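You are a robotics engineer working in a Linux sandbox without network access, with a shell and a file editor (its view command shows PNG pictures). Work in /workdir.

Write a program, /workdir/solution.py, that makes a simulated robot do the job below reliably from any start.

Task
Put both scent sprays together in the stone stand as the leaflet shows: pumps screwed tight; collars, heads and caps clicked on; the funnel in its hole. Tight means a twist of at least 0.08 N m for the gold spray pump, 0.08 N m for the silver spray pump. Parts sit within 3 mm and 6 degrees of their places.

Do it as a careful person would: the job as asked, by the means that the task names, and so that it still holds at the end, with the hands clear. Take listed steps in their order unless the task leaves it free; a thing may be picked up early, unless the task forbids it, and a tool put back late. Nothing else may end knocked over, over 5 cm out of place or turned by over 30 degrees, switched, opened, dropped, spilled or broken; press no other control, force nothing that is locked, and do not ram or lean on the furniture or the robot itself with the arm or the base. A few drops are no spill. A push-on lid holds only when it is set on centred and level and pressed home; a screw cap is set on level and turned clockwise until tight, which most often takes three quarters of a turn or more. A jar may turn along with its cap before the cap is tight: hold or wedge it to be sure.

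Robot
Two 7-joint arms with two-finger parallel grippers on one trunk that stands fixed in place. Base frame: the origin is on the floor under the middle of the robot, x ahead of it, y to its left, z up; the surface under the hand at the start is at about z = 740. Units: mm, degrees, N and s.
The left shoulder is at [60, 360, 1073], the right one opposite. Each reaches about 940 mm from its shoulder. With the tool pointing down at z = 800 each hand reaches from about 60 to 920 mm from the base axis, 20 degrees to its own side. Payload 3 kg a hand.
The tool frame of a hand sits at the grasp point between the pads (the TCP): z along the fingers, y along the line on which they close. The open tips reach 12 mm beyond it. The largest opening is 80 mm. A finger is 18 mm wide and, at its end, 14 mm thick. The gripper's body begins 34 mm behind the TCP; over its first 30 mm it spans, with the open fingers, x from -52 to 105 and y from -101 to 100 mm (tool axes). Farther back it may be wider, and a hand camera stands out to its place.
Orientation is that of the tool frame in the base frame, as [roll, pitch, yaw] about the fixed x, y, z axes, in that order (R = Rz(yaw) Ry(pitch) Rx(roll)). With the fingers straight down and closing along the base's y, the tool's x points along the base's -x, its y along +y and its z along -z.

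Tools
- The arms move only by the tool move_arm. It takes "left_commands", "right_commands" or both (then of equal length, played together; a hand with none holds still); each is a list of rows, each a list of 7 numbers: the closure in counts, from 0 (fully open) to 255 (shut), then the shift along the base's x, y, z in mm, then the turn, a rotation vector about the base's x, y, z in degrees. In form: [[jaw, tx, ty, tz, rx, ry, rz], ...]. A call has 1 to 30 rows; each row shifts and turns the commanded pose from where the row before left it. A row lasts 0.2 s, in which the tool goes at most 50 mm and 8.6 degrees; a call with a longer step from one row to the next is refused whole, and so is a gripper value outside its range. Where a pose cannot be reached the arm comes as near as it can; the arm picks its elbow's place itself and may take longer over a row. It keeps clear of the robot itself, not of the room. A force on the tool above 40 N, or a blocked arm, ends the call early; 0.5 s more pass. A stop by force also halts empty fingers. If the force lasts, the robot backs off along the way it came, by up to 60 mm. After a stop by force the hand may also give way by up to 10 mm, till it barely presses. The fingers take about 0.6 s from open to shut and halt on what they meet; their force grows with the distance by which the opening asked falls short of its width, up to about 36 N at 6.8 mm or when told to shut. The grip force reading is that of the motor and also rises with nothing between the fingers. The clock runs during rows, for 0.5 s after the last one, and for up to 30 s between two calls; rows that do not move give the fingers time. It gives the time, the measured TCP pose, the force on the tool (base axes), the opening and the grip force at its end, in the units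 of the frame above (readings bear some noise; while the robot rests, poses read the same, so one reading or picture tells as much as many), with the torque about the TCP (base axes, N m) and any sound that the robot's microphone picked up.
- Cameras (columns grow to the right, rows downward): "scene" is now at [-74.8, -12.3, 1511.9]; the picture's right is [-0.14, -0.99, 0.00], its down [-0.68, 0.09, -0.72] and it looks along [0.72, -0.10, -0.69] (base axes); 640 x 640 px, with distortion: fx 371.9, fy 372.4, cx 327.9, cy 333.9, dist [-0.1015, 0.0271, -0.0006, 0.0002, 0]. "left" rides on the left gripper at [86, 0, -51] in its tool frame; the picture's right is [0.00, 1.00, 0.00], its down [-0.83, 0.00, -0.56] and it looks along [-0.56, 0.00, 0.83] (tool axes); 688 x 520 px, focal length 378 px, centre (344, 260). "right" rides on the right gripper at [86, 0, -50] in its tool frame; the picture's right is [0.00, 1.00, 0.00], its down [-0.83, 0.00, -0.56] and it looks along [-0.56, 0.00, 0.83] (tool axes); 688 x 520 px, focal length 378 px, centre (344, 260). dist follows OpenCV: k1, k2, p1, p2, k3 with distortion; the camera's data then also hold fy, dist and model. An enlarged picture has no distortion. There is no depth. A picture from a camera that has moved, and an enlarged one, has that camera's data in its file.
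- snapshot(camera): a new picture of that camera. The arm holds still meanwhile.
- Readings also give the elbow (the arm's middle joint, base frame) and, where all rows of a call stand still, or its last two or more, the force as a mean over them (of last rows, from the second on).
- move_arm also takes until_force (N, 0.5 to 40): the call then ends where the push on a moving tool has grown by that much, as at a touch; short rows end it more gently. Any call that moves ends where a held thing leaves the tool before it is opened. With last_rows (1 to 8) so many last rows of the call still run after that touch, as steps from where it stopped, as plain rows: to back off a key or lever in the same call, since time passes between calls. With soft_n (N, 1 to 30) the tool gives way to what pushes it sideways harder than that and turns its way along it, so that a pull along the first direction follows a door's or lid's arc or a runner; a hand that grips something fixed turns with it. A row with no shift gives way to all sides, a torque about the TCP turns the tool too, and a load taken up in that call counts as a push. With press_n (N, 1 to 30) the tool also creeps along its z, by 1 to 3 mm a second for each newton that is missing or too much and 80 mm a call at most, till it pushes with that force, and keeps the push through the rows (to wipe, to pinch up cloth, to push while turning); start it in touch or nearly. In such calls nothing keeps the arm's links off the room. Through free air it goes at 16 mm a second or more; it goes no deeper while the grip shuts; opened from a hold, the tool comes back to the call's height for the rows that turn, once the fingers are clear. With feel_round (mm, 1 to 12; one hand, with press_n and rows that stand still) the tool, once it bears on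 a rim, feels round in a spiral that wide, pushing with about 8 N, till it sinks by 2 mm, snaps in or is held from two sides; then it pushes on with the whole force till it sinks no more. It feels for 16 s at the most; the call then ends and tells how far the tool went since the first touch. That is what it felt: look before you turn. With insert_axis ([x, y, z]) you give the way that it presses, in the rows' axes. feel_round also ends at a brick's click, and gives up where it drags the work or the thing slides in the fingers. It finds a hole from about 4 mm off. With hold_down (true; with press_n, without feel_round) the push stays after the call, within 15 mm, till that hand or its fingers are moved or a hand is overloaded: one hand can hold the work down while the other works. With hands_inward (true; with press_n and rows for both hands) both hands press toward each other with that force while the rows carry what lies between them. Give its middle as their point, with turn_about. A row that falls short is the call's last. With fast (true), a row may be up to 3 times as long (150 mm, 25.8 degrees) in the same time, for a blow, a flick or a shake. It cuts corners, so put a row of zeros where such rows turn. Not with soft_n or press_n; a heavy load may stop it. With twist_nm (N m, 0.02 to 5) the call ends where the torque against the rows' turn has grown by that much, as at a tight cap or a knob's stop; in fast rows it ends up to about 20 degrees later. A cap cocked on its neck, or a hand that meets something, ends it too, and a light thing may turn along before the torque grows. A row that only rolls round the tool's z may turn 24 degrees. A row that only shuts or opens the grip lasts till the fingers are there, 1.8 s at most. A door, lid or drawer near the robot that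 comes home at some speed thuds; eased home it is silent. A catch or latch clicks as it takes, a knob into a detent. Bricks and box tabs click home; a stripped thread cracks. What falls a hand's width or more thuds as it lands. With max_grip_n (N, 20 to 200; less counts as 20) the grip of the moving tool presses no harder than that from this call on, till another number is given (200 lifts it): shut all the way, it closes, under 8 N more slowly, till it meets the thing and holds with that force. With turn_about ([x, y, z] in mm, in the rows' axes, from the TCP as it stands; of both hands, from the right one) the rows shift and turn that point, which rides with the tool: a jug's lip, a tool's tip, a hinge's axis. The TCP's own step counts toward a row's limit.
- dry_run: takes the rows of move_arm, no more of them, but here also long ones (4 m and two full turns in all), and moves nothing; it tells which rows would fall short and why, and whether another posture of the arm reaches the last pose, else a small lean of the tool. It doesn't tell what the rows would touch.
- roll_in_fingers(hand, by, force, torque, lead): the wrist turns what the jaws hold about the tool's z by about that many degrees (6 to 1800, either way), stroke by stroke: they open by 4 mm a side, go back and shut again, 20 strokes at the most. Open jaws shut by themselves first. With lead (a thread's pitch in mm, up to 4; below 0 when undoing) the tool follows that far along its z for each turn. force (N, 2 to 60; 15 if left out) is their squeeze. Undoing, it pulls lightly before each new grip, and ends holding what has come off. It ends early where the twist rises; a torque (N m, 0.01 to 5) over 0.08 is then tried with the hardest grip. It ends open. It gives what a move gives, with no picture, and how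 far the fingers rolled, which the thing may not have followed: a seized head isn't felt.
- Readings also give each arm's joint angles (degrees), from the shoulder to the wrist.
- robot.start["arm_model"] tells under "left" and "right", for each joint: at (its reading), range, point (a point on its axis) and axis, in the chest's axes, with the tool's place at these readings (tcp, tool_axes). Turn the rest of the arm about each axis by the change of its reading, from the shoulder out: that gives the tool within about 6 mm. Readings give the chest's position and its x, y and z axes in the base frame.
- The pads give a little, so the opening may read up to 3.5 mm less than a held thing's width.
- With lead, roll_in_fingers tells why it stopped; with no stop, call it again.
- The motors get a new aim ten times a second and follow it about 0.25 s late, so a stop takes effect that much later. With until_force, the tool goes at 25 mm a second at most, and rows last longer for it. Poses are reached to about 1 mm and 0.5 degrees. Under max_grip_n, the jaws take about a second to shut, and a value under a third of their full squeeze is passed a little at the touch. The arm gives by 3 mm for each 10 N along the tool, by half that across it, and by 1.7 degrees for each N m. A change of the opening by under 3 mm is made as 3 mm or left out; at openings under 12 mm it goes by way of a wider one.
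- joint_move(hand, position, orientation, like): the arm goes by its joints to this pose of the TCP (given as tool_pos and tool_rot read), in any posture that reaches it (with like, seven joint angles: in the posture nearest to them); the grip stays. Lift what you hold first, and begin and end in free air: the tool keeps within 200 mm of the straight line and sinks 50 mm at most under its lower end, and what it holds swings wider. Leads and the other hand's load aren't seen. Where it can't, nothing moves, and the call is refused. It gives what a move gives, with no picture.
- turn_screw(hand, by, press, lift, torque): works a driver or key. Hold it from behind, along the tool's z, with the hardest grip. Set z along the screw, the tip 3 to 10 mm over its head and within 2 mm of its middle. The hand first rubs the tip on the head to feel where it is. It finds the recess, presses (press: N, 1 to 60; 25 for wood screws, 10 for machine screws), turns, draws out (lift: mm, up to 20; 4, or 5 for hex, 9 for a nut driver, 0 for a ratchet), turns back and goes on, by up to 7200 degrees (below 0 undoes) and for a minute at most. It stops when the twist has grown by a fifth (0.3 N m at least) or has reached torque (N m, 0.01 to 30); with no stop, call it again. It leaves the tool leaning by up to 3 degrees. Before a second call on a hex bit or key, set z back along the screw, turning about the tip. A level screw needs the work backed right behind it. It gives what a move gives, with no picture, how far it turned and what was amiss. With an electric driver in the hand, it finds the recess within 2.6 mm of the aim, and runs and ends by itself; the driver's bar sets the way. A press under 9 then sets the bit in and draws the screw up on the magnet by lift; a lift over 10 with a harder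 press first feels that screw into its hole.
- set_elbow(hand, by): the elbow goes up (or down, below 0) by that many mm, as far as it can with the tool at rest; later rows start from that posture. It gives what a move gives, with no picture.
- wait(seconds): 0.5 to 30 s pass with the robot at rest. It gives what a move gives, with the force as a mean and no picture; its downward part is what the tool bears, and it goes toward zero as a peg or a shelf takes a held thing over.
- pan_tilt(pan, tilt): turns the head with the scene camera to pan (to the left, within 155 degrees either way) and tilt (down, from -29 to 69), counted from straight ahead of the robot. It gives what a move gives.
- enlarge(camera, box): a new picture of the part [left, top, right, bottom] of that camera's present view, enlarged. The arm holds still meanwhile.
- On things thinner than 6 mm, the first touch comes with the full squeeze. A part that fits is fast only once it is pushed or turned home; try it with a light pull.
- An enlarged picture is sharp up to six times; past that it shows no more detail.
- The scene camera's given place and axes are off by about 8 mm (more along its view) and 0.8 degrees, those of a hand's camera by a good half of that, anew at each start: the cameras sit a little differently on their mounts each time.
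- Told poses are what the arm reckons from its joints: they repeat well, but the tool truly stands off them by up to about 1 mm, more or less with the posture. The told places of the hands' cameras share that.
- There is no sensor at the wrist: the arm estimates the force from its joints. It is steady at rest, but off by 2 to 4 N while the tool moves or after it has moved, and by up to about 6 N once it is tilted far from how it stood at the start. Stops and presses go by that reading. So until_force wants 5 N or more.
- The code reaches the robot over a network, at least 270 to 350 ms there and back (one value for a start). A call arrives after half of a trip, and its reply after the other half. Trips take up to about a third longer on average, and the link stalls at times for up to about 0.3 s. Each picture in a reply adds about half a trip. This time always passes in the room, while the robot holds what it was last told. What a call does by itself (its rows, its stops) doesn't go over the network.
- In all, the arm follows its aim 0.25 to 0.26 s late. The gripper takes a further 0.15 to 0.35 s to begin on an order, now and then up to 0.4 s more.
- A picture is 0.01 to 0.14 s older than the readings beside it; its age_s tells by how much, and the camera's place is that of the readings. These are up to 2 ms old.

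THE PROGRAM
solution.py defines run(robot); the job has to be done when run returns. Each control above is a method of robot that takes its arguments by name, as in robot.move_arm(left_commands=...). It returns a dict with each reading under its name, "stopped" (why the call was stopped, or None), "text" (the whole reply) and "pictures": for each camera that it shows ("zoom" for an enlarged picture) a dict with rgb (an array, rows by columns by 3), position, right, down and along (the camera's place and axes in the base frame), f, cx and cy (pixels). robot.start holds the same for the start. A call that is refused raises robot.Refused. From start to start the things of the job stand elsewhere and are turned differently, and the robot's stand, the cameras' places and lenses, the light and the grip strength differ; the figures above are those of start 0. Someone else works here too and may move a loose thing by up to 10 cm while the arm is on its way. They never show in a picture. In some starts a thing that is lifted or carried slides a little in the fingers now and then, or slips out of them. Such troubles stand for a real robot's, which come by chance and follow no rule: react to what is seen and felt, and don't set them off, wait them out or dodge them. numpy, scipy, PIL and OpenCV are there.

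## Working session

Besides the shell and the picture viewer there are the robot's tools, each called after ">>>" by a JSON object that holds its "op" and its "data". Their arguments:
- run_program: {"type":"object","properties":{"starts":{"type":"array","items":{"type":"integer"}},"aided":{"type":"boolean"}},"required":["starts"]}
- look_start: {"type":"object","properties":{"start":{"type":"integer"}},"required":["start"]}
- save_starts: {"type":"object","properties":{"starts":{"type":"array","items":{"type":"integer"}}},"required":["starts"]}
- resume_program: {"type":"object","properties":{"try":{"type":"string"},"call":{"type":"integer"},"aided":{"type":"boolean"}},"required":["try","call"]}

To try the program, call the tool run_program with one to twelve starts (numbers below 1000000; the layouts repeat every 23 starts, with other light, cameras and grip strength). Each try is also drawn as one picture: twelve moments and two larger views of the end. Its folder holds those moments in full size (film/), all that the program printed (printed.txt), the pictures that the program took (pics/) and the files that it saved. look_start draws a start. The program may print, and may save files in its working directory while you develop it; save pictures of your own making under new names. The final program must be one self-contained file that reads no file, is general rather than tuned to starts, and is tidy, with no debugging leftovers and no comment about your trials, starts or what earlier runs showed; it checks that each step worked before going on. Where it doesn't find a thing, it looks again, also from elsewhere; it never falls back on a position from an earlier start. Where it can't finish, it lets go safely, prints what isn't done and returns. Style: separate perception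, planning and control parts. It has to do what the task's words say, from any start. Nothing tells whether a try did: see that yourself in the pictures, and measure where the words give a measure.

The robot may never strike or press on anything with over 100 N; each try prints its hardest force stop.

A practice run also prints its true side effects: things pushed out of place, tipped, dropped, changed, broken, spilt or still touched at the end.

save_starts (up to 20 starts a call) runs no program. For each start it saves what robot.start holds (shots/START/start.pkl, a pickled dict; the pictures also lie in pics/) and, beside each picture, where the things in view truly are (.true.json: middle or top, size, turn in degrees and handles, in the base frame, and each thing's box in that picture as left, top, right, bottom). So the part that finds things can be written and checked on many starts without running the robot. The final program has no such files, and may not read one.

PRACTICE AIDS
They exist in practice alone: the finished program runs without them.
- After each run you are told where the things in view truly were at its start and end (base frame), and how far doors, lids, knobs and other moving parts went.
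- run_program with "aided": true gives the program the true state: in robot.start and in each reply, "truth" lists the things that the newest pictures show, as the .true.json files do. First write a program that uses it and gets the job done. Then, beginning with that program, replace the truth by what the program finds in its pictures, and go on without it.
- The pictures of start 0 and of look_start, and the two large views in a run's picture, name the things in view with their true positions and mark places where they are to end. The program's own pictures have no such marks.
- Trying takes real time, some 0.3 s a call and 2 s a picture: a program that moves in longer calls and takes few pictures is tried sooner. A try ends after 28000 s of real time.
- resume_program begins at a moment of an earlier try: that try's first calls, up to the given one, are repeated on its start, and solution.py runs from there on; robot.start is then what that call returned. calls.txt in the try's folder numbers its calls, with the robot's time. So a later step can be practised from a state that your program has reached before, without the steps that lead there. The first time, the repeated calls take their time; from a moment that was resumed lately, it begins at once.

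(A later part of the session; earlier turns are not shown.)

>>> {"op": "run_program", "data": {"starts": [73,74,75,76,77,78,79,80,81,82,83,84]}}

```text
start 73: the program ran to its end; ended at 870 s after 505 calls; force stops 0; side effects: none; picture: runs/040_start73/film.png
truly, at the start (base frame, mm): stone stand middle [455.0, 38.0, 753.0], turned 89.0 degrees; pink flacon middle [540.0, 366.0, 777.0], turned -123.0 degrees; blue flacon middle [695.0, 388.0, 777.0], turned 143.0 degrees; little funnel middle [735.0, -275.0, 800.0], turned -90.0 degrees; gold spray pump middle [668.0, 109.0, 751.0], turned -17.0 degrees; gold collar middle [654.0, 255.0, 747.0], turned 70.0 degrees; gold spray head middle [574.0, 116.0, 748.0], turned 54.0 degrees; red flacon cap middle [644.0, -254.0, 758.0], turned 130.0 degrees; silver spray pump middle [712.0, 17.0, 751.0], turned 168.0 degrees; silver collar middle [786.0, 27.0, 747.0], turned 171.0 degrees; silver spray head middle [618.0, -58.0, 748.0], turned 97.0 degrees; blue flacon cap middle [816.0, -204.0, 758.0], turned -38.0 degrees
truly, at the end (base frame, mm): stone stand middle [455.0, 38.0, 753.0], turned 89.0 degrees; pink flacon middle [454.0, -15.0, 785.0], turned 179.0 degrees; blue flacon middle [456.0, 55.0, 785.0], turned 89.0 degrees; little funnel middle [457.0, 108.0, 768.0], turned -75.0 degrees; gold spray head middle [454.0, -15.0, 835.0], turned 70.0 degrees; red flacon cap middle [454.0, -15.0, 833.0], turned -169.0 degrees; silver spray pump middle [456.0, 55.0, 798.0], turned -179.0 degrees; silver collar middle [456.0, 55.0, 818.0], turned 129.0 degrees; silver spray head middle [456.0, 55.0, 835.0], turned 96.0 degrees; blue flacon cap middle [456.0, 55.0, 833.0],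 turned 51.0 degrees
Both sprays are put together.

start 74: the program ran to its end; ended at 904 s after 490 calls; force stops 0; side effects: none; picture: runs/040_start74/film.png
truly, at the start (base frame, mm): stone stand middle [484.0, -87.0, 753.0], turned -90.0 degrees; pink flacon middle [618.0, 23.0, 777.0], turned -126.0 degrees; blue flacon middle [530.0, 248.0, 777.0], turned 102.0 degrees; little funnel middle [735.0, -325.0, 800.0], turned -90.0 degrees; gold spray pump middle [618.0, 172.0, 751.0], turned -151.0 degrees; gold collar middle [714.0, 406.0, 747.0], turned 67.0 degrees; gold spray head middle [673.0, 80.0, 748.0], turned -29.0 degrees; red flacon cap middle [598.0, -99.0, 758.0], turned -99.0 degrees; silver spray pump middle [664.0, -242.0, 751.0], turned 44.0 degrees; silver collar middle [659.0, 288.0, 747.0], turned -77.0 degrees; silver spray head middle [581.0, 103.0, 748.0], turned -49.0 degrees; blue flacon cap middle [530.0, -331.0, 758.0], turned 149.0 degrees
truly, at the end (base frame, mm): stone stand middle [485.0, -87.0, 753.0], turned -90.0 degrees; pink flacon middle [486.0, -35.0, 785.0], turned -91.0 degrees; blue flacon middle [485.0, -105.0, 785.0], turned 90.0 degrees; little funnel middle [484.0, -157.0, 768.0], turned 107.0 degrees; gold spray pump middle [486.0, -35.0, 798.0], turned -112.0 degrees; gold collar middle [486.0, -35.0, 818.0], turned 19.0 degrees; gold spray head middle [486.0, -35.0, 835.0], turned -45.0 degrees; red flacon cap middle [486.0, -35.0, 833.0], turned -144.0 degrees; silver collar middle [485.0, -105.0, 818.0], turned -124.0 degrees; blue flacon cap middle [485.0, -105.0, 833.0], turned 165.0 degrees
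Both sprays are put together.

start 75: the program ran to its end; ended at 1036 s after 588 calls; force stops 0; side effects: none; picture: runs/040_start75/film.png
truly, at the start (base frame, mm): stone stand middle [658.0, 243.0, 753.0], turned 175.0 degrees; pink flacon middle [803.0, 213.0, 777.0], turned -113.0 degrees; blue flacon middle [856.0, 346.0, 777.0], turned -78.0 degrees; little funnel middle [785.0, -275.0, 800.0], turned -90.0 degrees; gold spray pump middle [732.0, 149.0, 751.0], turned -28.0 degrees; gold collar middle [641.0, 111.0, 747.0], turned -6.0 degrees; gold spray head middle [561.0, 108.0, 748.0], turned 109.0 degrees; red flacon cap middle [654.0, 1.0, 758.0], turned 34.0 degrees; silver spray pump middle [577.0, -213.0, 751.0], turned -118.0 degrees; silver collar middle [750.0, 62.0, 747.0], turned 129.0 degrees; silver spray head middle [650.0, -50.0, 748.0], turned -177.0 degrees; blue flacon cap middle [605.0, -124.0, 758.0], turned 122.0 degrees
truly, at the end (base frame, mm): stone stand middle [658.0, 242.0, 753.0], turned 175.0 degrees; pink flacon middle [709.0, 239.0, 785.0], turned 175.0 degrees; blue flacon middle [641.0, 244.0, 785.0], turned -95.0 degrees; little funnel middle [588.0, 248.0, 768.0], turned -20.0 degrees; gold collar middle [709.0, 239.0, 818.0], turned -7.0 degrees; red flacon cap middle [709.0, 239.0, 833.0], turned 49.0 degrees; silver spray pump middle [641.0, 244.0, 798.0], turned 74.0 degrees; silver collar middle [641.0, 244.0, 818.0], turned 110.0 degrees; silver spray head middle [641.0, 244.0, 835.0], turned -117.0 degrees; blue flacon cap middle [641.0, 244.0, 833.0], turned 122.0 degrees
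silver pump: it slipped out of the fingers
silver pump: the silver pump isn't where it was
Both sprays are put together.

start 76: the program ran to its end; ended at 891 s after 504 calls; force stops 0; side effects: none; picture: runs/040_start76/film.png
truly, at the start (base frame, mm): stone stand middle [508.0, 64.0, 753.0], turned 171.0 degrees; pink flacon middle [627.0, 188.0, 777.0], turned -7.0 degrees; blue flacon middle [769.0, 370.0, 777.0], turned 16.0 degrees; little funnel middle [785.0, -275.0, 800.0], turned -90.0 degrees; gold spray pump middle [673.0, 44.0, 751.0], turned 113.0 degrees; gold collar middle [711.0, 134.0, 747.0], turned 90.0 degrees; gold spray head middle [733.0, -21.0, 748.0], turned 132.0 degrees; red flacon cap middle [686.0, -157.0, 758.0], turned 78.0 degrees; silver spray pump middle [767.0, 53.0, 751.0], turned 62.0 degrees; silver collar middle [706.0, 340.0, 747.0], turned 144.0 degrees; silver spray head middle [590.0, -19.0, 748.0], turned -173.0 degrees; blue flacon cap middle [712.0, -71.0, 758.0], turned -123.0 degrees
truly, at the end (base frame, mm): stone stand middle [508.0, 64.0, 753.0], turned 171.0 degrees; pink flacon middle [560.0, 56.0, 785.0], turned -8.0 degrees; blue flacon middle [490.0, 67.0, 785.0], turned 81.0 degrees; little funnel middle [439.0, 75.0, 768.0], turned -90.0 degrees; gold spray pump middle [560.0, 56.0, 798.0], turned 109.0 degrees; gold collar middle [560.0, 56.0, 818.0], turned 74.0 degrees; gold spray head middle [560.0, 56.0, 835.0], turned 174.0 degrees; red flacon cap middle [560.0, 56.0, 833.0], turned 154.0 degrees; silver spray pump middle [490.0, 67.0, 798.0], turned -104.0 degrees; silver collar middle [490.0, 67.0, 818.0], turned 115.0 degrees; silver spray head middle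 [490.0, 67.0, 835.0], turned -159.0 degrees; blue flacon cap middle [490.0, 67.0, 833.0], turned -122.0 degrees
Both sprays are put together.

start 77: the program ran to its end; ended at 900 s after 510 calls; force stops 0; side effects: none; picture: runs/040_start77/film.png
truly, at the start (base frame, mm): stone stand middle [711.0, 71.0, 753.0], turned 171.0 degrees; pink flacon middle [596.0, 232.0, 777.0], turned 72.0 degrees; blue flacon middle [733.0, 296.0, 777.0], turned 102.0 degrees; little funnel middle [735.0, -225.0, 800.0], turned -90.0 degrees; gold spray pump middle [518.0, 71.0, 751.0], turned -146.0 degrees; gold collar middle [438.0, 232.0, 747.0], turned 109.0 degrees; gold spray head middle [518.0, 284.0, 748.0], turned 38.0 degrees; red flacon cap middle [626.0, -237.0, 758.0], turned 92.0 degrees; silver spray pump middle [567.0, -45.0, 751.0], turned -103.0 degrees; silver collar middle [790.0, 233.0, 747.0], turned -36.0 degrees; silver spray head middle [738.0, 164.0, 748.0], turned -110.0 degrees; blue flacon cap middle [780.0, -71.0, 758.0], turned -5.0 degrees
truly, at the end (base frame, mm): stone stand middle [712.0, 71.0, 753.0], turned 170.0 degrees; pink flacon middle [763.0, 61.0, 785.0], turned 170.0 degrees; blue flacon middle [694.0, 73.0, 785.0], turned 171.0 degrees; little funnel middle [643.0, 82.0, 768.0], turned -29.0 degrees; gold spray pump middle [763.0, 61.0, 798.0], turned -92.0 degrees; gold collar middle [763.0, 61.0, 818.0], turned -10.0 degrees; gold spray head middle [763.0, 61.0, 835.0], turned 130.0 degrees; red flacon cap middle [763.0, 61.0, 833.0], turned 61.0 degrees; silver spray pump middle [694.0, 73.0, 798.0], turned -29.0 degrees; silver collar middle [694.0, 73.0, 818.0], turned -67.0 degrees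; silver spray head middle [694.0, 73.0, 835.0], turned -143.0 degrees; blue flacon cap middle [694.0, 73.0, 833.0], turned 27.0 degrees
silver head: it isn't between the fingers
Both sprays are put together.

start 78: the program ran to its end; ended at 984 s after 538 calls; force stops 0; side effects: none; picture: runs/040_start78/film.png
truly, at the start (base frame, mm): stone stand middle [719.0, 164.0, 753.0], turned 25.0 degrees; pink flacon middle [714.0, 43.0, 777.0], turned -74.0 degrees; blue flacon middle [671.0, 349.0, 777.0], turned 81.0 degrees; little funnel middle [785.0, -275.0, 800.0], turned -90.0 degrees; gold spray pump middle [705.0, -147.0, 751.0], turned 111.0 degrees; gold collar middle [748.0, 339.0, 747.0], turned -106.0 degrees; gold spray head middle [600.0, -72.0, 748.0], turned 13.0 degrees; red flacon cap middle [702.0, -56.0, 758.0], turned 8.0 degrees; silver spray pump middle [767.0, -83.0, 751.0], turned -107.0 degrees; silver collar middle [537.0, 135.0, 747.0], turned -3.0 degrees; silver spray head middle [619.0, 1.0, 748.0], turned 12.0 degrees; blue flacon cap middle [546.0, -334.0, 758.0], turned 153.0 degrees
truly, at the end (base frame, mm): stone stand middle [719.0, 164.0, 753.0], turned 25.0 degrees; pink flacon middle [673.0, 141.0, 785.0], turned -65.0 degrees; blue flacon middle [736.0, 171.0, 785.0], turned -64.0 degrees; little funnel middle [782.0, 194.0, 768.0], turned 95.0 degrees; gold collar middle [673.0, 141.0, 818.0], turned -120.0 degrees; red flacon cap middle [673.0, 141.0, 833.0], turned -7.0 degrees; silver collar middle [736.0, 171.0, 818.0], turned -3.0 degrees; blue flacon cap middle [736.0, 171.0, 833.0], turned 124.0 degrees
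Both sprays are put together.

start 79: the program ran to its end; ended at 895 s after 489 calls; force stops 0; side effects: none; picture: runs/040_start79/film.png
truly, at the start (base frame, mm): stone stand middle [621.0, 208.0, 753.0], turned 0.0 degrees; pink flacon middle [676.0, 298.0, 777.0], turned -126.0 degrees; blue flacon middle [446.0, 204.0, 777.0], turned 56.0 degrees; little funnel middle [735.0, -175.0, 800.0], turned -90.0 degrees; gold spray pump middle [456.0, -28.0, 751.0], turned 147.0 degrees; gold collar middle [753.0, 331.0, 747.0], turned -120.0 degrees; gold spray head middle [564.0, -197.0, 748.0], turned 128.0 degrees; red flacon cap middle [657.0, -196.0, 758.0], turned -97.0 degrees; silver spray pump middle [635.0, -117.0, 751.0], turned -57.0 degrees; silver collar middle [709.0, 414.0, 747.0], turned -167.0 degrees; silver spray head middle [632.0, 24.0, 748.0], turned -111.0 degrees; blue flacon cap middle [693.0, 98.0, 758.0], turned -158.0 degrees
truly, at the end (base frame, mm): stone stand middle [621.0, 208.0, 753.0], turned 0.0 degrees; pink flacon middle [569.0, 208.0, 785.0], turned 180.0 degrees; blue flacon middle [639.0, 207.0, 785.0], turned 90.0 degrees; little funnel middle [691.0, 207.0, 768.0], turned 60.0 degrees; gold collar middle [569.0, 208.0, 818.0], turned -136.0 degrees; red flacon cap middle [569.0, 208.0, 833.0], turned -97.0 degrees; silver collar middle [639.0, 207.0, 818.0], turned 177.0 degrees; blue flacon cap middle [639.0, 207.0, 833.0], turned -142.0 degrees
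blue cap: it isn't between the fingers
Both sprays are put together.

start 80: the program ran to its end; ended at 912 s after 511 calls; force stops 0; side effects: none; picture: runs/040_start80/film.png
truly, at the start (base frame, mm): stone stand middle [719.0, 83.0, 753.0], turned -82.0 degrees; pink flacon middle [822.0, 185.0, 777.0], turned -41.0 degrees; blue flacon middle [839.0, 298.0, 777.0], turned -100.0 degrees; little funnel middle [785.0, -225.0, 800.0], turned -90.0 degrees; gold spray pump middle [834.0, -23.0, 751.0], turned -102.0 degrees; gold collar middle [513.0, 284.0, 747.0], turned 141.0 degrees; gold spray head middle [638.0, 135.0, 748.0], turned -151.0 degrees; red flacon cap middle [682.0, -138.0, 758.0], turned 139.0 degrees; silver spray pump middle [588.0, -3.0, 751.0], turned 111.0 degrees; silver collar middle [693.0, 274.0, 747.0], turned 174.0 degrees; blue flacon cap middle [718.0, -221.0, 758.0], turned -159.0 degrees
truly, at the end (base frame, mm): stone stand middle [719.0, 83.0, 753.0], turned -82.0 degrees; pink flacon middle [712.0, 135.0, 785.0], turned -81.0 degrees; blue flacon middle [721.0, 65.0, 785.0], turned -83.0 degrees; little funnel middle [729.0, 14.0, 768.0], turned -95.0 degrees; gold spray pump middle [712.0, 135.0, 798.0], turned -74.0 degrees; gold collar middle [712.0, 135.0, 818.0], turned -142.0 degrees; gold spray head middle [712.0, 135.0, 835.0], turned 147.0 degrees; red flacon cap middle [712.0, 135.0, 833.0], turned 124.0 degrees; silver spray pump middle [721.0, 65.0, 798.0], turned 45.0 degrees; silver collar middle [721.0, 65.0, 818.0], turned 171.0 degrees; silver spray head middle [721.0, 65.0, 835.0], turned 83.0 degrees; blue flacon cap middle [721.0, 65.0, 833.0], turned -146.0 degrees
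silver collar: it isn't between the fingers
Both sprays are put together.

start 81: the program ran to its end; ended at 903 s after 515 calls; force stops 0; side effects: none; picture: runs/040_start81/film.png
truly, at the start (base frame, mm): stone stand middle [692.0, -50.0, 753.0], turned 2.0 degrees; pink flacon middle [731.0, 39.0, 777.0], turned 179.0 degrees; blue flacon middle [809.0, 138.0, 777.0], turned 59.0 degrees; little funnel middle [735.0, -275.0, 800.0], turned -90.0 degrees; gold spray pump middle [678.0, 105.0, 751.0], turned -81.0 degrees; gold collar middle [732.0, 142.0, 747.0], turned -157.0 degrees; gold spray head middle [647.0, 212.0, 748.0], turned 33.0 degrees; red flacon cap middle [523.0, 33.0, 758.0], turned 21.0 degrees; silver spray pump middle [783.0, -178.0, 751.0], turned 132.0 degrees; silver collar middle [656.0, 427.0, 747.0], turned -91.0 degrees; silver spray head middle [535.0, 83.0, 748.0], turned -9.0 degrees; blue flacon cap middle [908.0, -170.0, 758.0], turned 95.0 degrees
truly, at the end (base frame, mm): stone stand middle [692.0, -51.0, 753.0], turned 2.0 degrees; pink flacon middle [641.0, -53.0, 785.0], turned 92.0 degrees; blue flacon middle [711.0, -50.0, 785.0], turned 2.0 degrees; little funnel middle [762.0, -48.0, 768.0], turned 136.0 degrees; gold spray pump middle [641.0, -53.0, 798.0], turned 31.0 degrees; gold collar middle [641.0, -53.0, 818.0], turned -172.0 degrees; gold spray head middle [641.0, -53.0, 835.0], turned 19.0 degrees; red flacon cap middle [641.0, -53.0, 833.0], turned 35.0 degrees; silver spray pump middle [711.0, -50.0, 798.0], turned -31.0 degrees; silver collar middle [711.0, -50.0, 818.0], turned -91.0 degrees; silver spray head middle [711.0, -50.0, 835.0], turned 65.0 degrees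; blue flacon cap middle [711.0, -50.0, 833.0], turned 169.0 degrees
Both sprays are put together.

start 82: the program ran to its end; ended at 931 s after 528 calls; force stops 0; side effects: none; picture: runs/040_start82/film.png
truly, at the start (base frame, mm): stone stand middle [709.0, -14.0, 753.0], turned -141.0 degrees; pink flacon middle [855.0, 323.0, 777.0], turned -125.0 degrees; blue flacon middle [663.0, 202.0, 777.0], turned 172.0 degrees; little funnel middle [735.0, -275.0, 800.0], turned -90.0 degrees; gold spray pump middle [566.0, -345.0, 751.0], turned 68.0 degrees; gold collar middle [675.0, 265.0, 747.0], turned 164.0 degrees; gold spray head middle [802.0, 111.0, 748.0], turned 40.0 degrees; red flacon cap middle [490.0, -169.0, 758.0], turned 35.0 degrees; silver spray pump middle [537.0, 116.0, 751.0], turned -75.0 degrees; silver collar middle [582.0, 214.0, 747.0], turned 28.0 degrees; silver spray head middle [820.0, 271.0, 748.0], turned 22.0 degrees; blue flacon cap middle [492.0, 10.0, 758.0], turned -90.0 degrees
truly, at the end (base frame, mm): stone stand middle [709.0, -14.0, 753.0], turned -141.0 degrees; pink flacon middle [750.0, 19.0, 785.0], turned -141.0 degrees; blue flacon middle [696.0, -26.0, 785.0], turned 129.0 degrees; little funnel middle [655.0, -58.0, 768.0], turned -36.0 degrees; gold collar middle [750.0, 19.0, 818.0], turned 179.0 degrees; red flacon cap middle [750.0, 19.0, 833.0], turned 81.0 degrees; silver spray pump middle [696.0, -26.0, 798.0], turned -46.0 degrees; silver collar middle [696.0, -26.0, 818.0], turned 57.0 degrees; silver spray head middle [696.0, -26.0, 835.0], turned -8.0 degrees; blue flacon cap middle [696.0, -26.0, 833.0], turned -15.0 degrees
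gold pump: it slipped out of the fingers
Both sprays are put together.

start 83: the program ran to its end; ended at 1161 s after 621 calls; force stops 0; side effects: none; picture: runs/040_start83/film.png
truly, at the start (base frame, mm): stone stand middle [633.0, 63.0, 753.0], turned -171.0 degrees; pink flacon middle [684.0, 333.0, 777.0], turned 98.0 degrees; blue flacon middle [910.0, 430.0, 777.0], turned 28.0 degrees; little funnel middle [785.0, -125.0, 800.0], turned -90.0 degrees; gold spray pump middle [808.0, 265.0, 751.0], turned 52.0 degrees; gold collar middle [592.0, 262.0, 747.0], turned -132.0 degrees; gold spray head middle [533.0, 268.0, 748.0], turned -129.0 degrees; red flacon cap middle [496.0, -14.0, 758.0], turned -73.0 degrees; silver spray pump middle [653.0, -75.0, 751.0], turned 93.0 degrees; silver collar middle [476.0, 356.0, 747.0], turned -125.0 degrees; silver spray head middle [688.0, -121.0, 748.0], turned -89.0 degrees; blue flacon cap middle [706.0, -40.0, 758.0], turned 48.0 degrees
truly, at the end (base frame, mm): stone stand middle [633.0, 63.0, 753.0], turned -171.0 degrees; pink flacon middle [685.0, 71.0, 785.0], turned 99.0 degrees; blue flacon middle [616.0, 61.0, 785.0], turned 9.0 degrees; little funnel middle [564.0, 52.0, 768.0], turned -91.0 degrees; gold collar middle [685.0, 71.0, 818.0], turned -149.0 degrees; red flacon cap middle [685.0, 71.0, 833.0], turned -76.0 degrees; silver spray pump middle [616.0, 61.0, 798.0], turned -30.0 degrees; silver collar middle [616.0, 61.0, 818.0], turned -171.0 degrees; silver spray head middle [616.0, 61.0, 835.0], turned -44.0 degrees; blue flacon cap middle [616.0, 61.0, 833.0], turned 3.0 degrees
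blue flacon: there is no room for the hand
blue flacon: there is no room for the hand
blue flacon: there is no room for the hand
blue flacon: the blue flacon isn't where it was
blue flacon: the fingers met something on the way down
red cap: it doesn't go in
Both sprays are put together.

start 84: the program ran to its end; ended at 1091 s after 647 calls; force stops 0; side effects: none; picture: runs/040_start84/film.png
truly, at the start (base frame, mm): stone stand middle [764.0, 240.0, 753.0], turned 90.0 degrees; pink flacon middle [563.0, 348.0, 777.0], turned -98.0 degrees; blue flacon middle [815.0, 404.0, 777.0], turned -58.0 degrees; little funnel middle [785.0, -125.0, 800.0], turned -90.0 degrees; gold spray pump middle [675.0, 94.0, 751.0], turned -139.0 degrees; gold collar middle [444.0, 286.0, 747.0], turned -139.0 degrees; gold spray head middle [668.0, -190.0, 748.0], turned 115.0 degrees; red flacon cap middle [600.0, 165.0, 758.0], turned 57.0 degrees; silver spray pump middle [676.0, 181.0, 751.0], turned 52.0 degrees; silver collar middle [642.0, 263.0, 747.0], turned -79.0 degrees; silver spray head middle [670.0, 311.0, 748.0], turned 138.0 degrees; blue flacon cap middle [506.0, 113.0, 758.0], turned 155.0 degrees
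truly, at the end (base frame, mm): stone stand middle [765.0, 240.0, 753.0], turned 90.0 degrees; pink flacon middle [765.0, 187.0, 785.0], turned 0.0 degrees; blue flacon middle [765.0, 258.0, 785.0], turned 180.0 degrees; little funnel middle [765.0, 310.0, 768.0], turned -105.0 degrees; gold collar middle [765.0, 187.0, 818.0], turned 101.0 degrees; red flacon cap middle [765.0, 187.0, 833.0], turned 87.0 degrees; silver collar middle [765.0, 258.0, 818.0], turned -57.0 degrees; blue flacon cap middle [765.0, 258.0, 833.0], turned -130.0 degrees
gold pump: it slipped out of the fingers
silver pump: it isn't between the fingers
gold head: it doesn't go in
Both sprays are put together.
```

View /workdir/runs/040_start84/film.png

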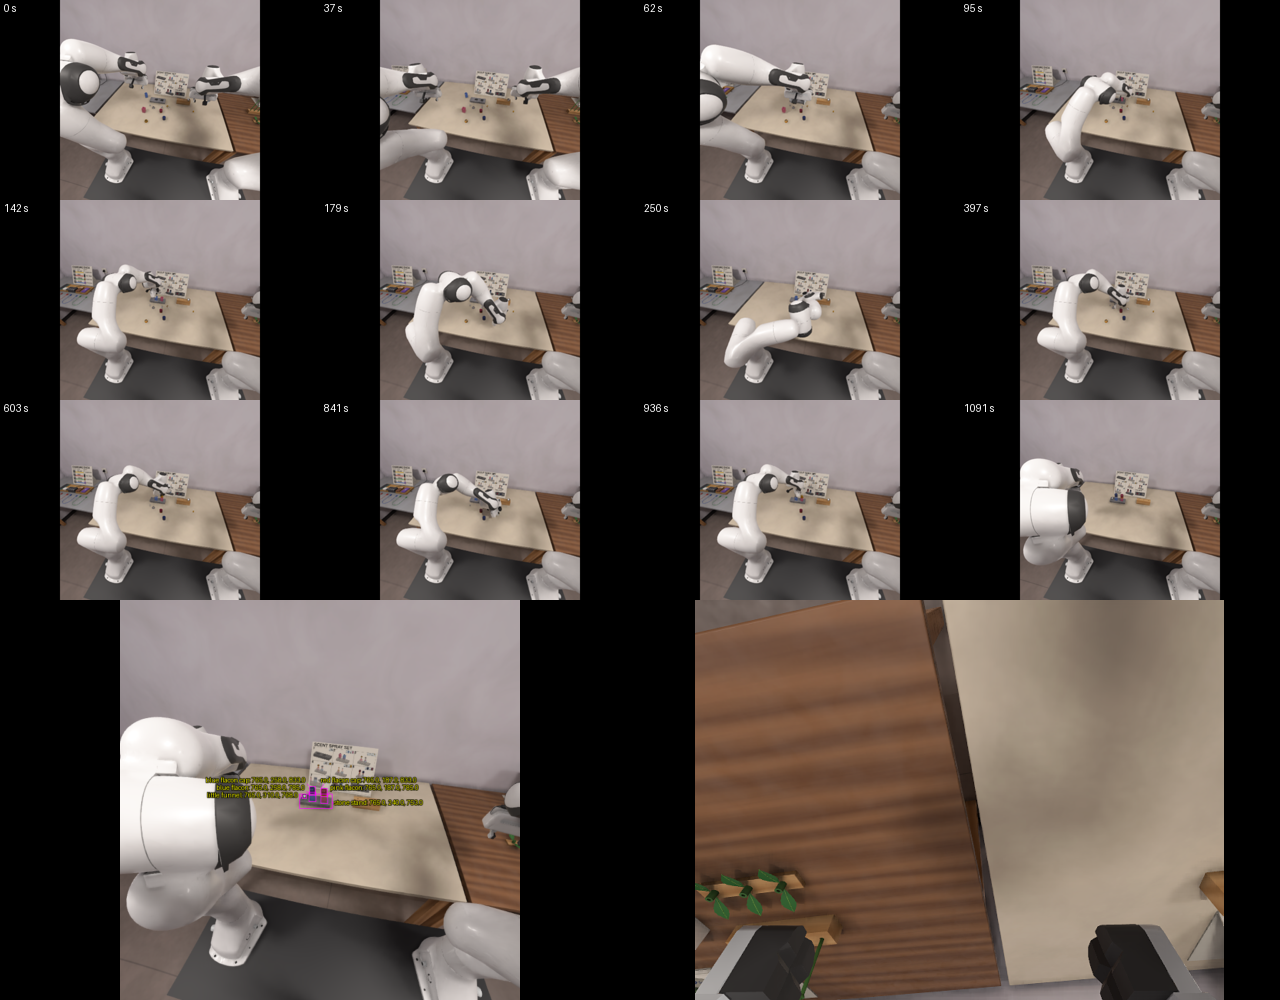

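```bash
cd /workdir; ls runs/040_start84 runs/040_start84/film; ls runs/040_start84/pics | wc -l; ls runs/040_start84/pics | tail -130 | grep png | tr '\n' ' '; sed -n 1,3p runs/040_start84/calls.txt; cat mont.py
```

```text
runs/040_start84:
calls.txt
film
film.png
pics
printed.txt
solution.py

runs/040_start84/film:
00_0s.png
01_37s.png
02_62s.png
03_95s.png
04_142s.png
05_179s.png
06_250s.png
07_397s.png
08_603s.png
09_841s.png
10_936s.png
11_1091s.png
416
467_zoom.png 474_zoom.png 476_zoom.png 478_zoom.png 480_zoom.png 482_zoom.png 484_zoom.png 486_zoom.png 488_zoom.png 490_zoom.png 497_zoom.png 499_zoom.png 501_zoom.png 503_zoom.png 527_left.png 528_zoom.png 529_zoom.png 533_zoom.png 539_left.png 540_zoom.png 542_zoom.png 544_zoom.png 546_zoom.png 556_zoom.png 565_left.png 566_zoom.png 567_zoom.png 571_zoom.png 577_left.png 578_zoom.png 580_zoom.png 582_zoom.png 584_zoom.png 594_zoom.png 600_left.png 601_zoom.png 602_zoom.png 606_zoom.png 608_zoom.png 614_left.png 615_zoom.png 617_zoom.png 619_zoom.png 629_zoom.png 635_left.png 636_zoom.png 637_zoom.png 641_zoom.png 647_left.png 648_zoom.png 650_zoom.png 652_zoom.png 660_zoom.png 667_left.png 668_zoom.png 669_zoom.png 673_zoom.png 675_zoom.png 681_left.png 682_zoom.png 684_zoom.png 686_zoom.png 688_zoom.png 690_zoom.png 696_zoom.png 1 0.2 s snapshot
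2 0.6 s enlarge
3 1.0 s enlarge
import sys
from PIL import Image, ImageDraw
def mont(files,out,cols=3,w=600,label=True):
    ims=[Image.open(f).convert('RGB') if isinstance(f,str) else f for f in files]
    ims=[i.resize((w,int(i.height*w/i.width)),Image.LANCZOS) for i in ims]
    h=max(i.height for i in ims); rows=(len(ims)+cols-1)//cols
    M=Image.new('RGB',(w*cols,h*rows))
    for k,i in enumerate(ims):
        if label and isinstance(files[k],str): ImageDraw.Draw(i).text((3,3),'/'.join(files[k].split('/')[-3:]),fill=(255,255,0))
        M.paste(i,((k%cols)*w,(k//cols)*h))
    M.save(out)
if __name__=='__main__':
    mont(sys.argv[4:],sys.argv[1],int(sys.argv[2]),int(sys.argv[3]))
```

```bash
cd /workdir && p=runs/040_start84/pics; ls $p | grep png | sed -n '118,150p' | tr '\n' ' '; python3 mont.py tmp/m.png 4 380 $p/460_zoom.png $p/467_zoom.png $p/482_zoom.png $p/503_zoom.png $p/546_zoom.png $p/556_zoom.png $p/594_zoom.png $p/696_zoom.png 2>&1 | tail -1
```

```text
390_zoom.png 394_zoom.png 396_zoom.png 403_left.png 404_zoom.png 406_zoom.png 408_zoom.png 410_zoom.png 418_zoom.png 425_left.png 426_zoom.png 427_zoom.png 431_zoom.png 437_left.png 438_zoom.png 440_zoom.png 442_zoom.png 444_zoom.png 446_zoom.png 448_zoom.png 450_zoom.png 452_zoom.png 459_zoom.png 461_zoom.png 463_zoom.png 465_zoom.png 467_zoom.png 474_zoom.png 476_zoom.png 478_zoom.png 480_zoom.png 482_zoom.png 484_zoom.png FileNotFoundError: [Errno 2] No such file or directory: 'runs/040_start84/pics/460_zoom.png'
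```

```bash
cd /workdir && p=runs/040_start84/pics; python3 mont.py tmp/m.png 4 380 $p/440_zoom.png $p/452_zoom.png $p/467_zoom.png $p/503_zoom.png $p/546_zoom.png $p/556_zoom.png $p/594_zoom.png $p/696_zoom.png
```

```text
(no output)
```

View /workdir/tmp/m.png

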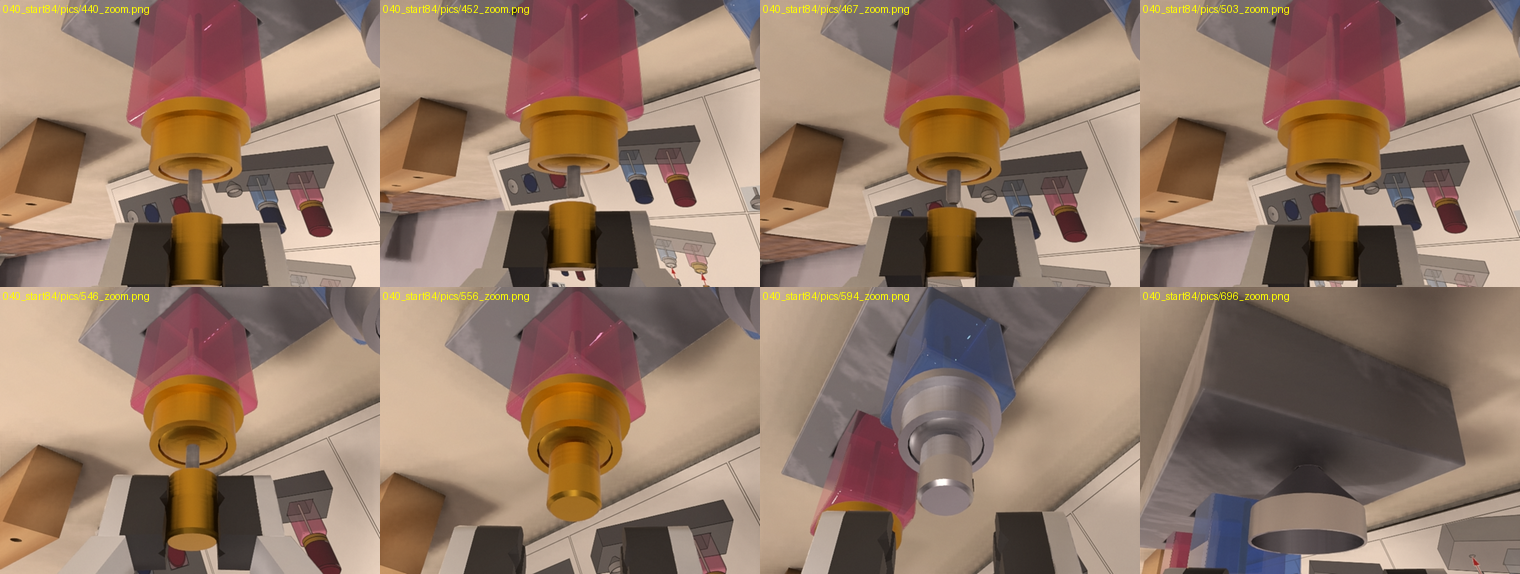

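```bash
cd /workdir && p=runs/040_start83/pics; ls $p | grep png | sed 's/_zoom.png/z/; s/_left.png/L/; s/_right.png/R/' | tr '\n' ' '
```

```text
000L 000R 000_scene.png 001L 002z 003z 004L 005R 006z 007z 008R 015L 016z 017z 018z 019z 020z 022z 023z 024z 025z 027z 028z 035R 041L 042z 043z 072L 073z 075z 080z 082z 089L 090z 093z 095z 097z 105z 110L 114L 117L 118z 124L 125z 126z 135z 139z 145z 150z 152z 154z 176z 180z 187L 188z 190z 192z 199z 206L 207z 208z 212z 219L 220z 222z 224z 226z 228z 231z 233z 235z 237z 239z 248z 257z 273z 281R 282z 284z 288z 290z 292z 298R 299z 302z 304z 306z 308z 314z 323z 337z 343L 344z 345z 349z 351z 357L 358z 360z 362z 371z 377L 378z 379z 383z 389L 390z 393z 395z 397z 399z 401z 403z 412z 418L 419z 421z 425z 431L 432z 434z 436z 444z 453R 454z 455z 459z 465R 466z 468z 470z 472z 474z 484z 492L 493z 494z 498z 504L 505z 507z 509z 511z 518z 520z 522z 524z 526z 533z 535z 537z 539z 545z 547z 569L 570z 571z 575z 581L 582z 584z 586z 589z 591z 600z 606L 607z 608z 612z 614z 620L 621z 623z 625z 628z 636z 644R 645z 646z 650z 656R 657z 659z 662z 664z 666z 672z 
```

```bash
cd /workdir && p=runs/040_start83/pics; python3 mont.py tmp/m.png 4 380 $p/018_zoom.png $p/118_zoom.png $p/126_zoom.png $p/135_zoom.png $p/139_zoom.png $p/152_zoom.png $p/176_zoom.png $p/188_zoom.png $p/511_zoom.png $p/547_zoom.png $p/591_zoom.png $p/672_zoom.png
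```

```text
(no output)
```

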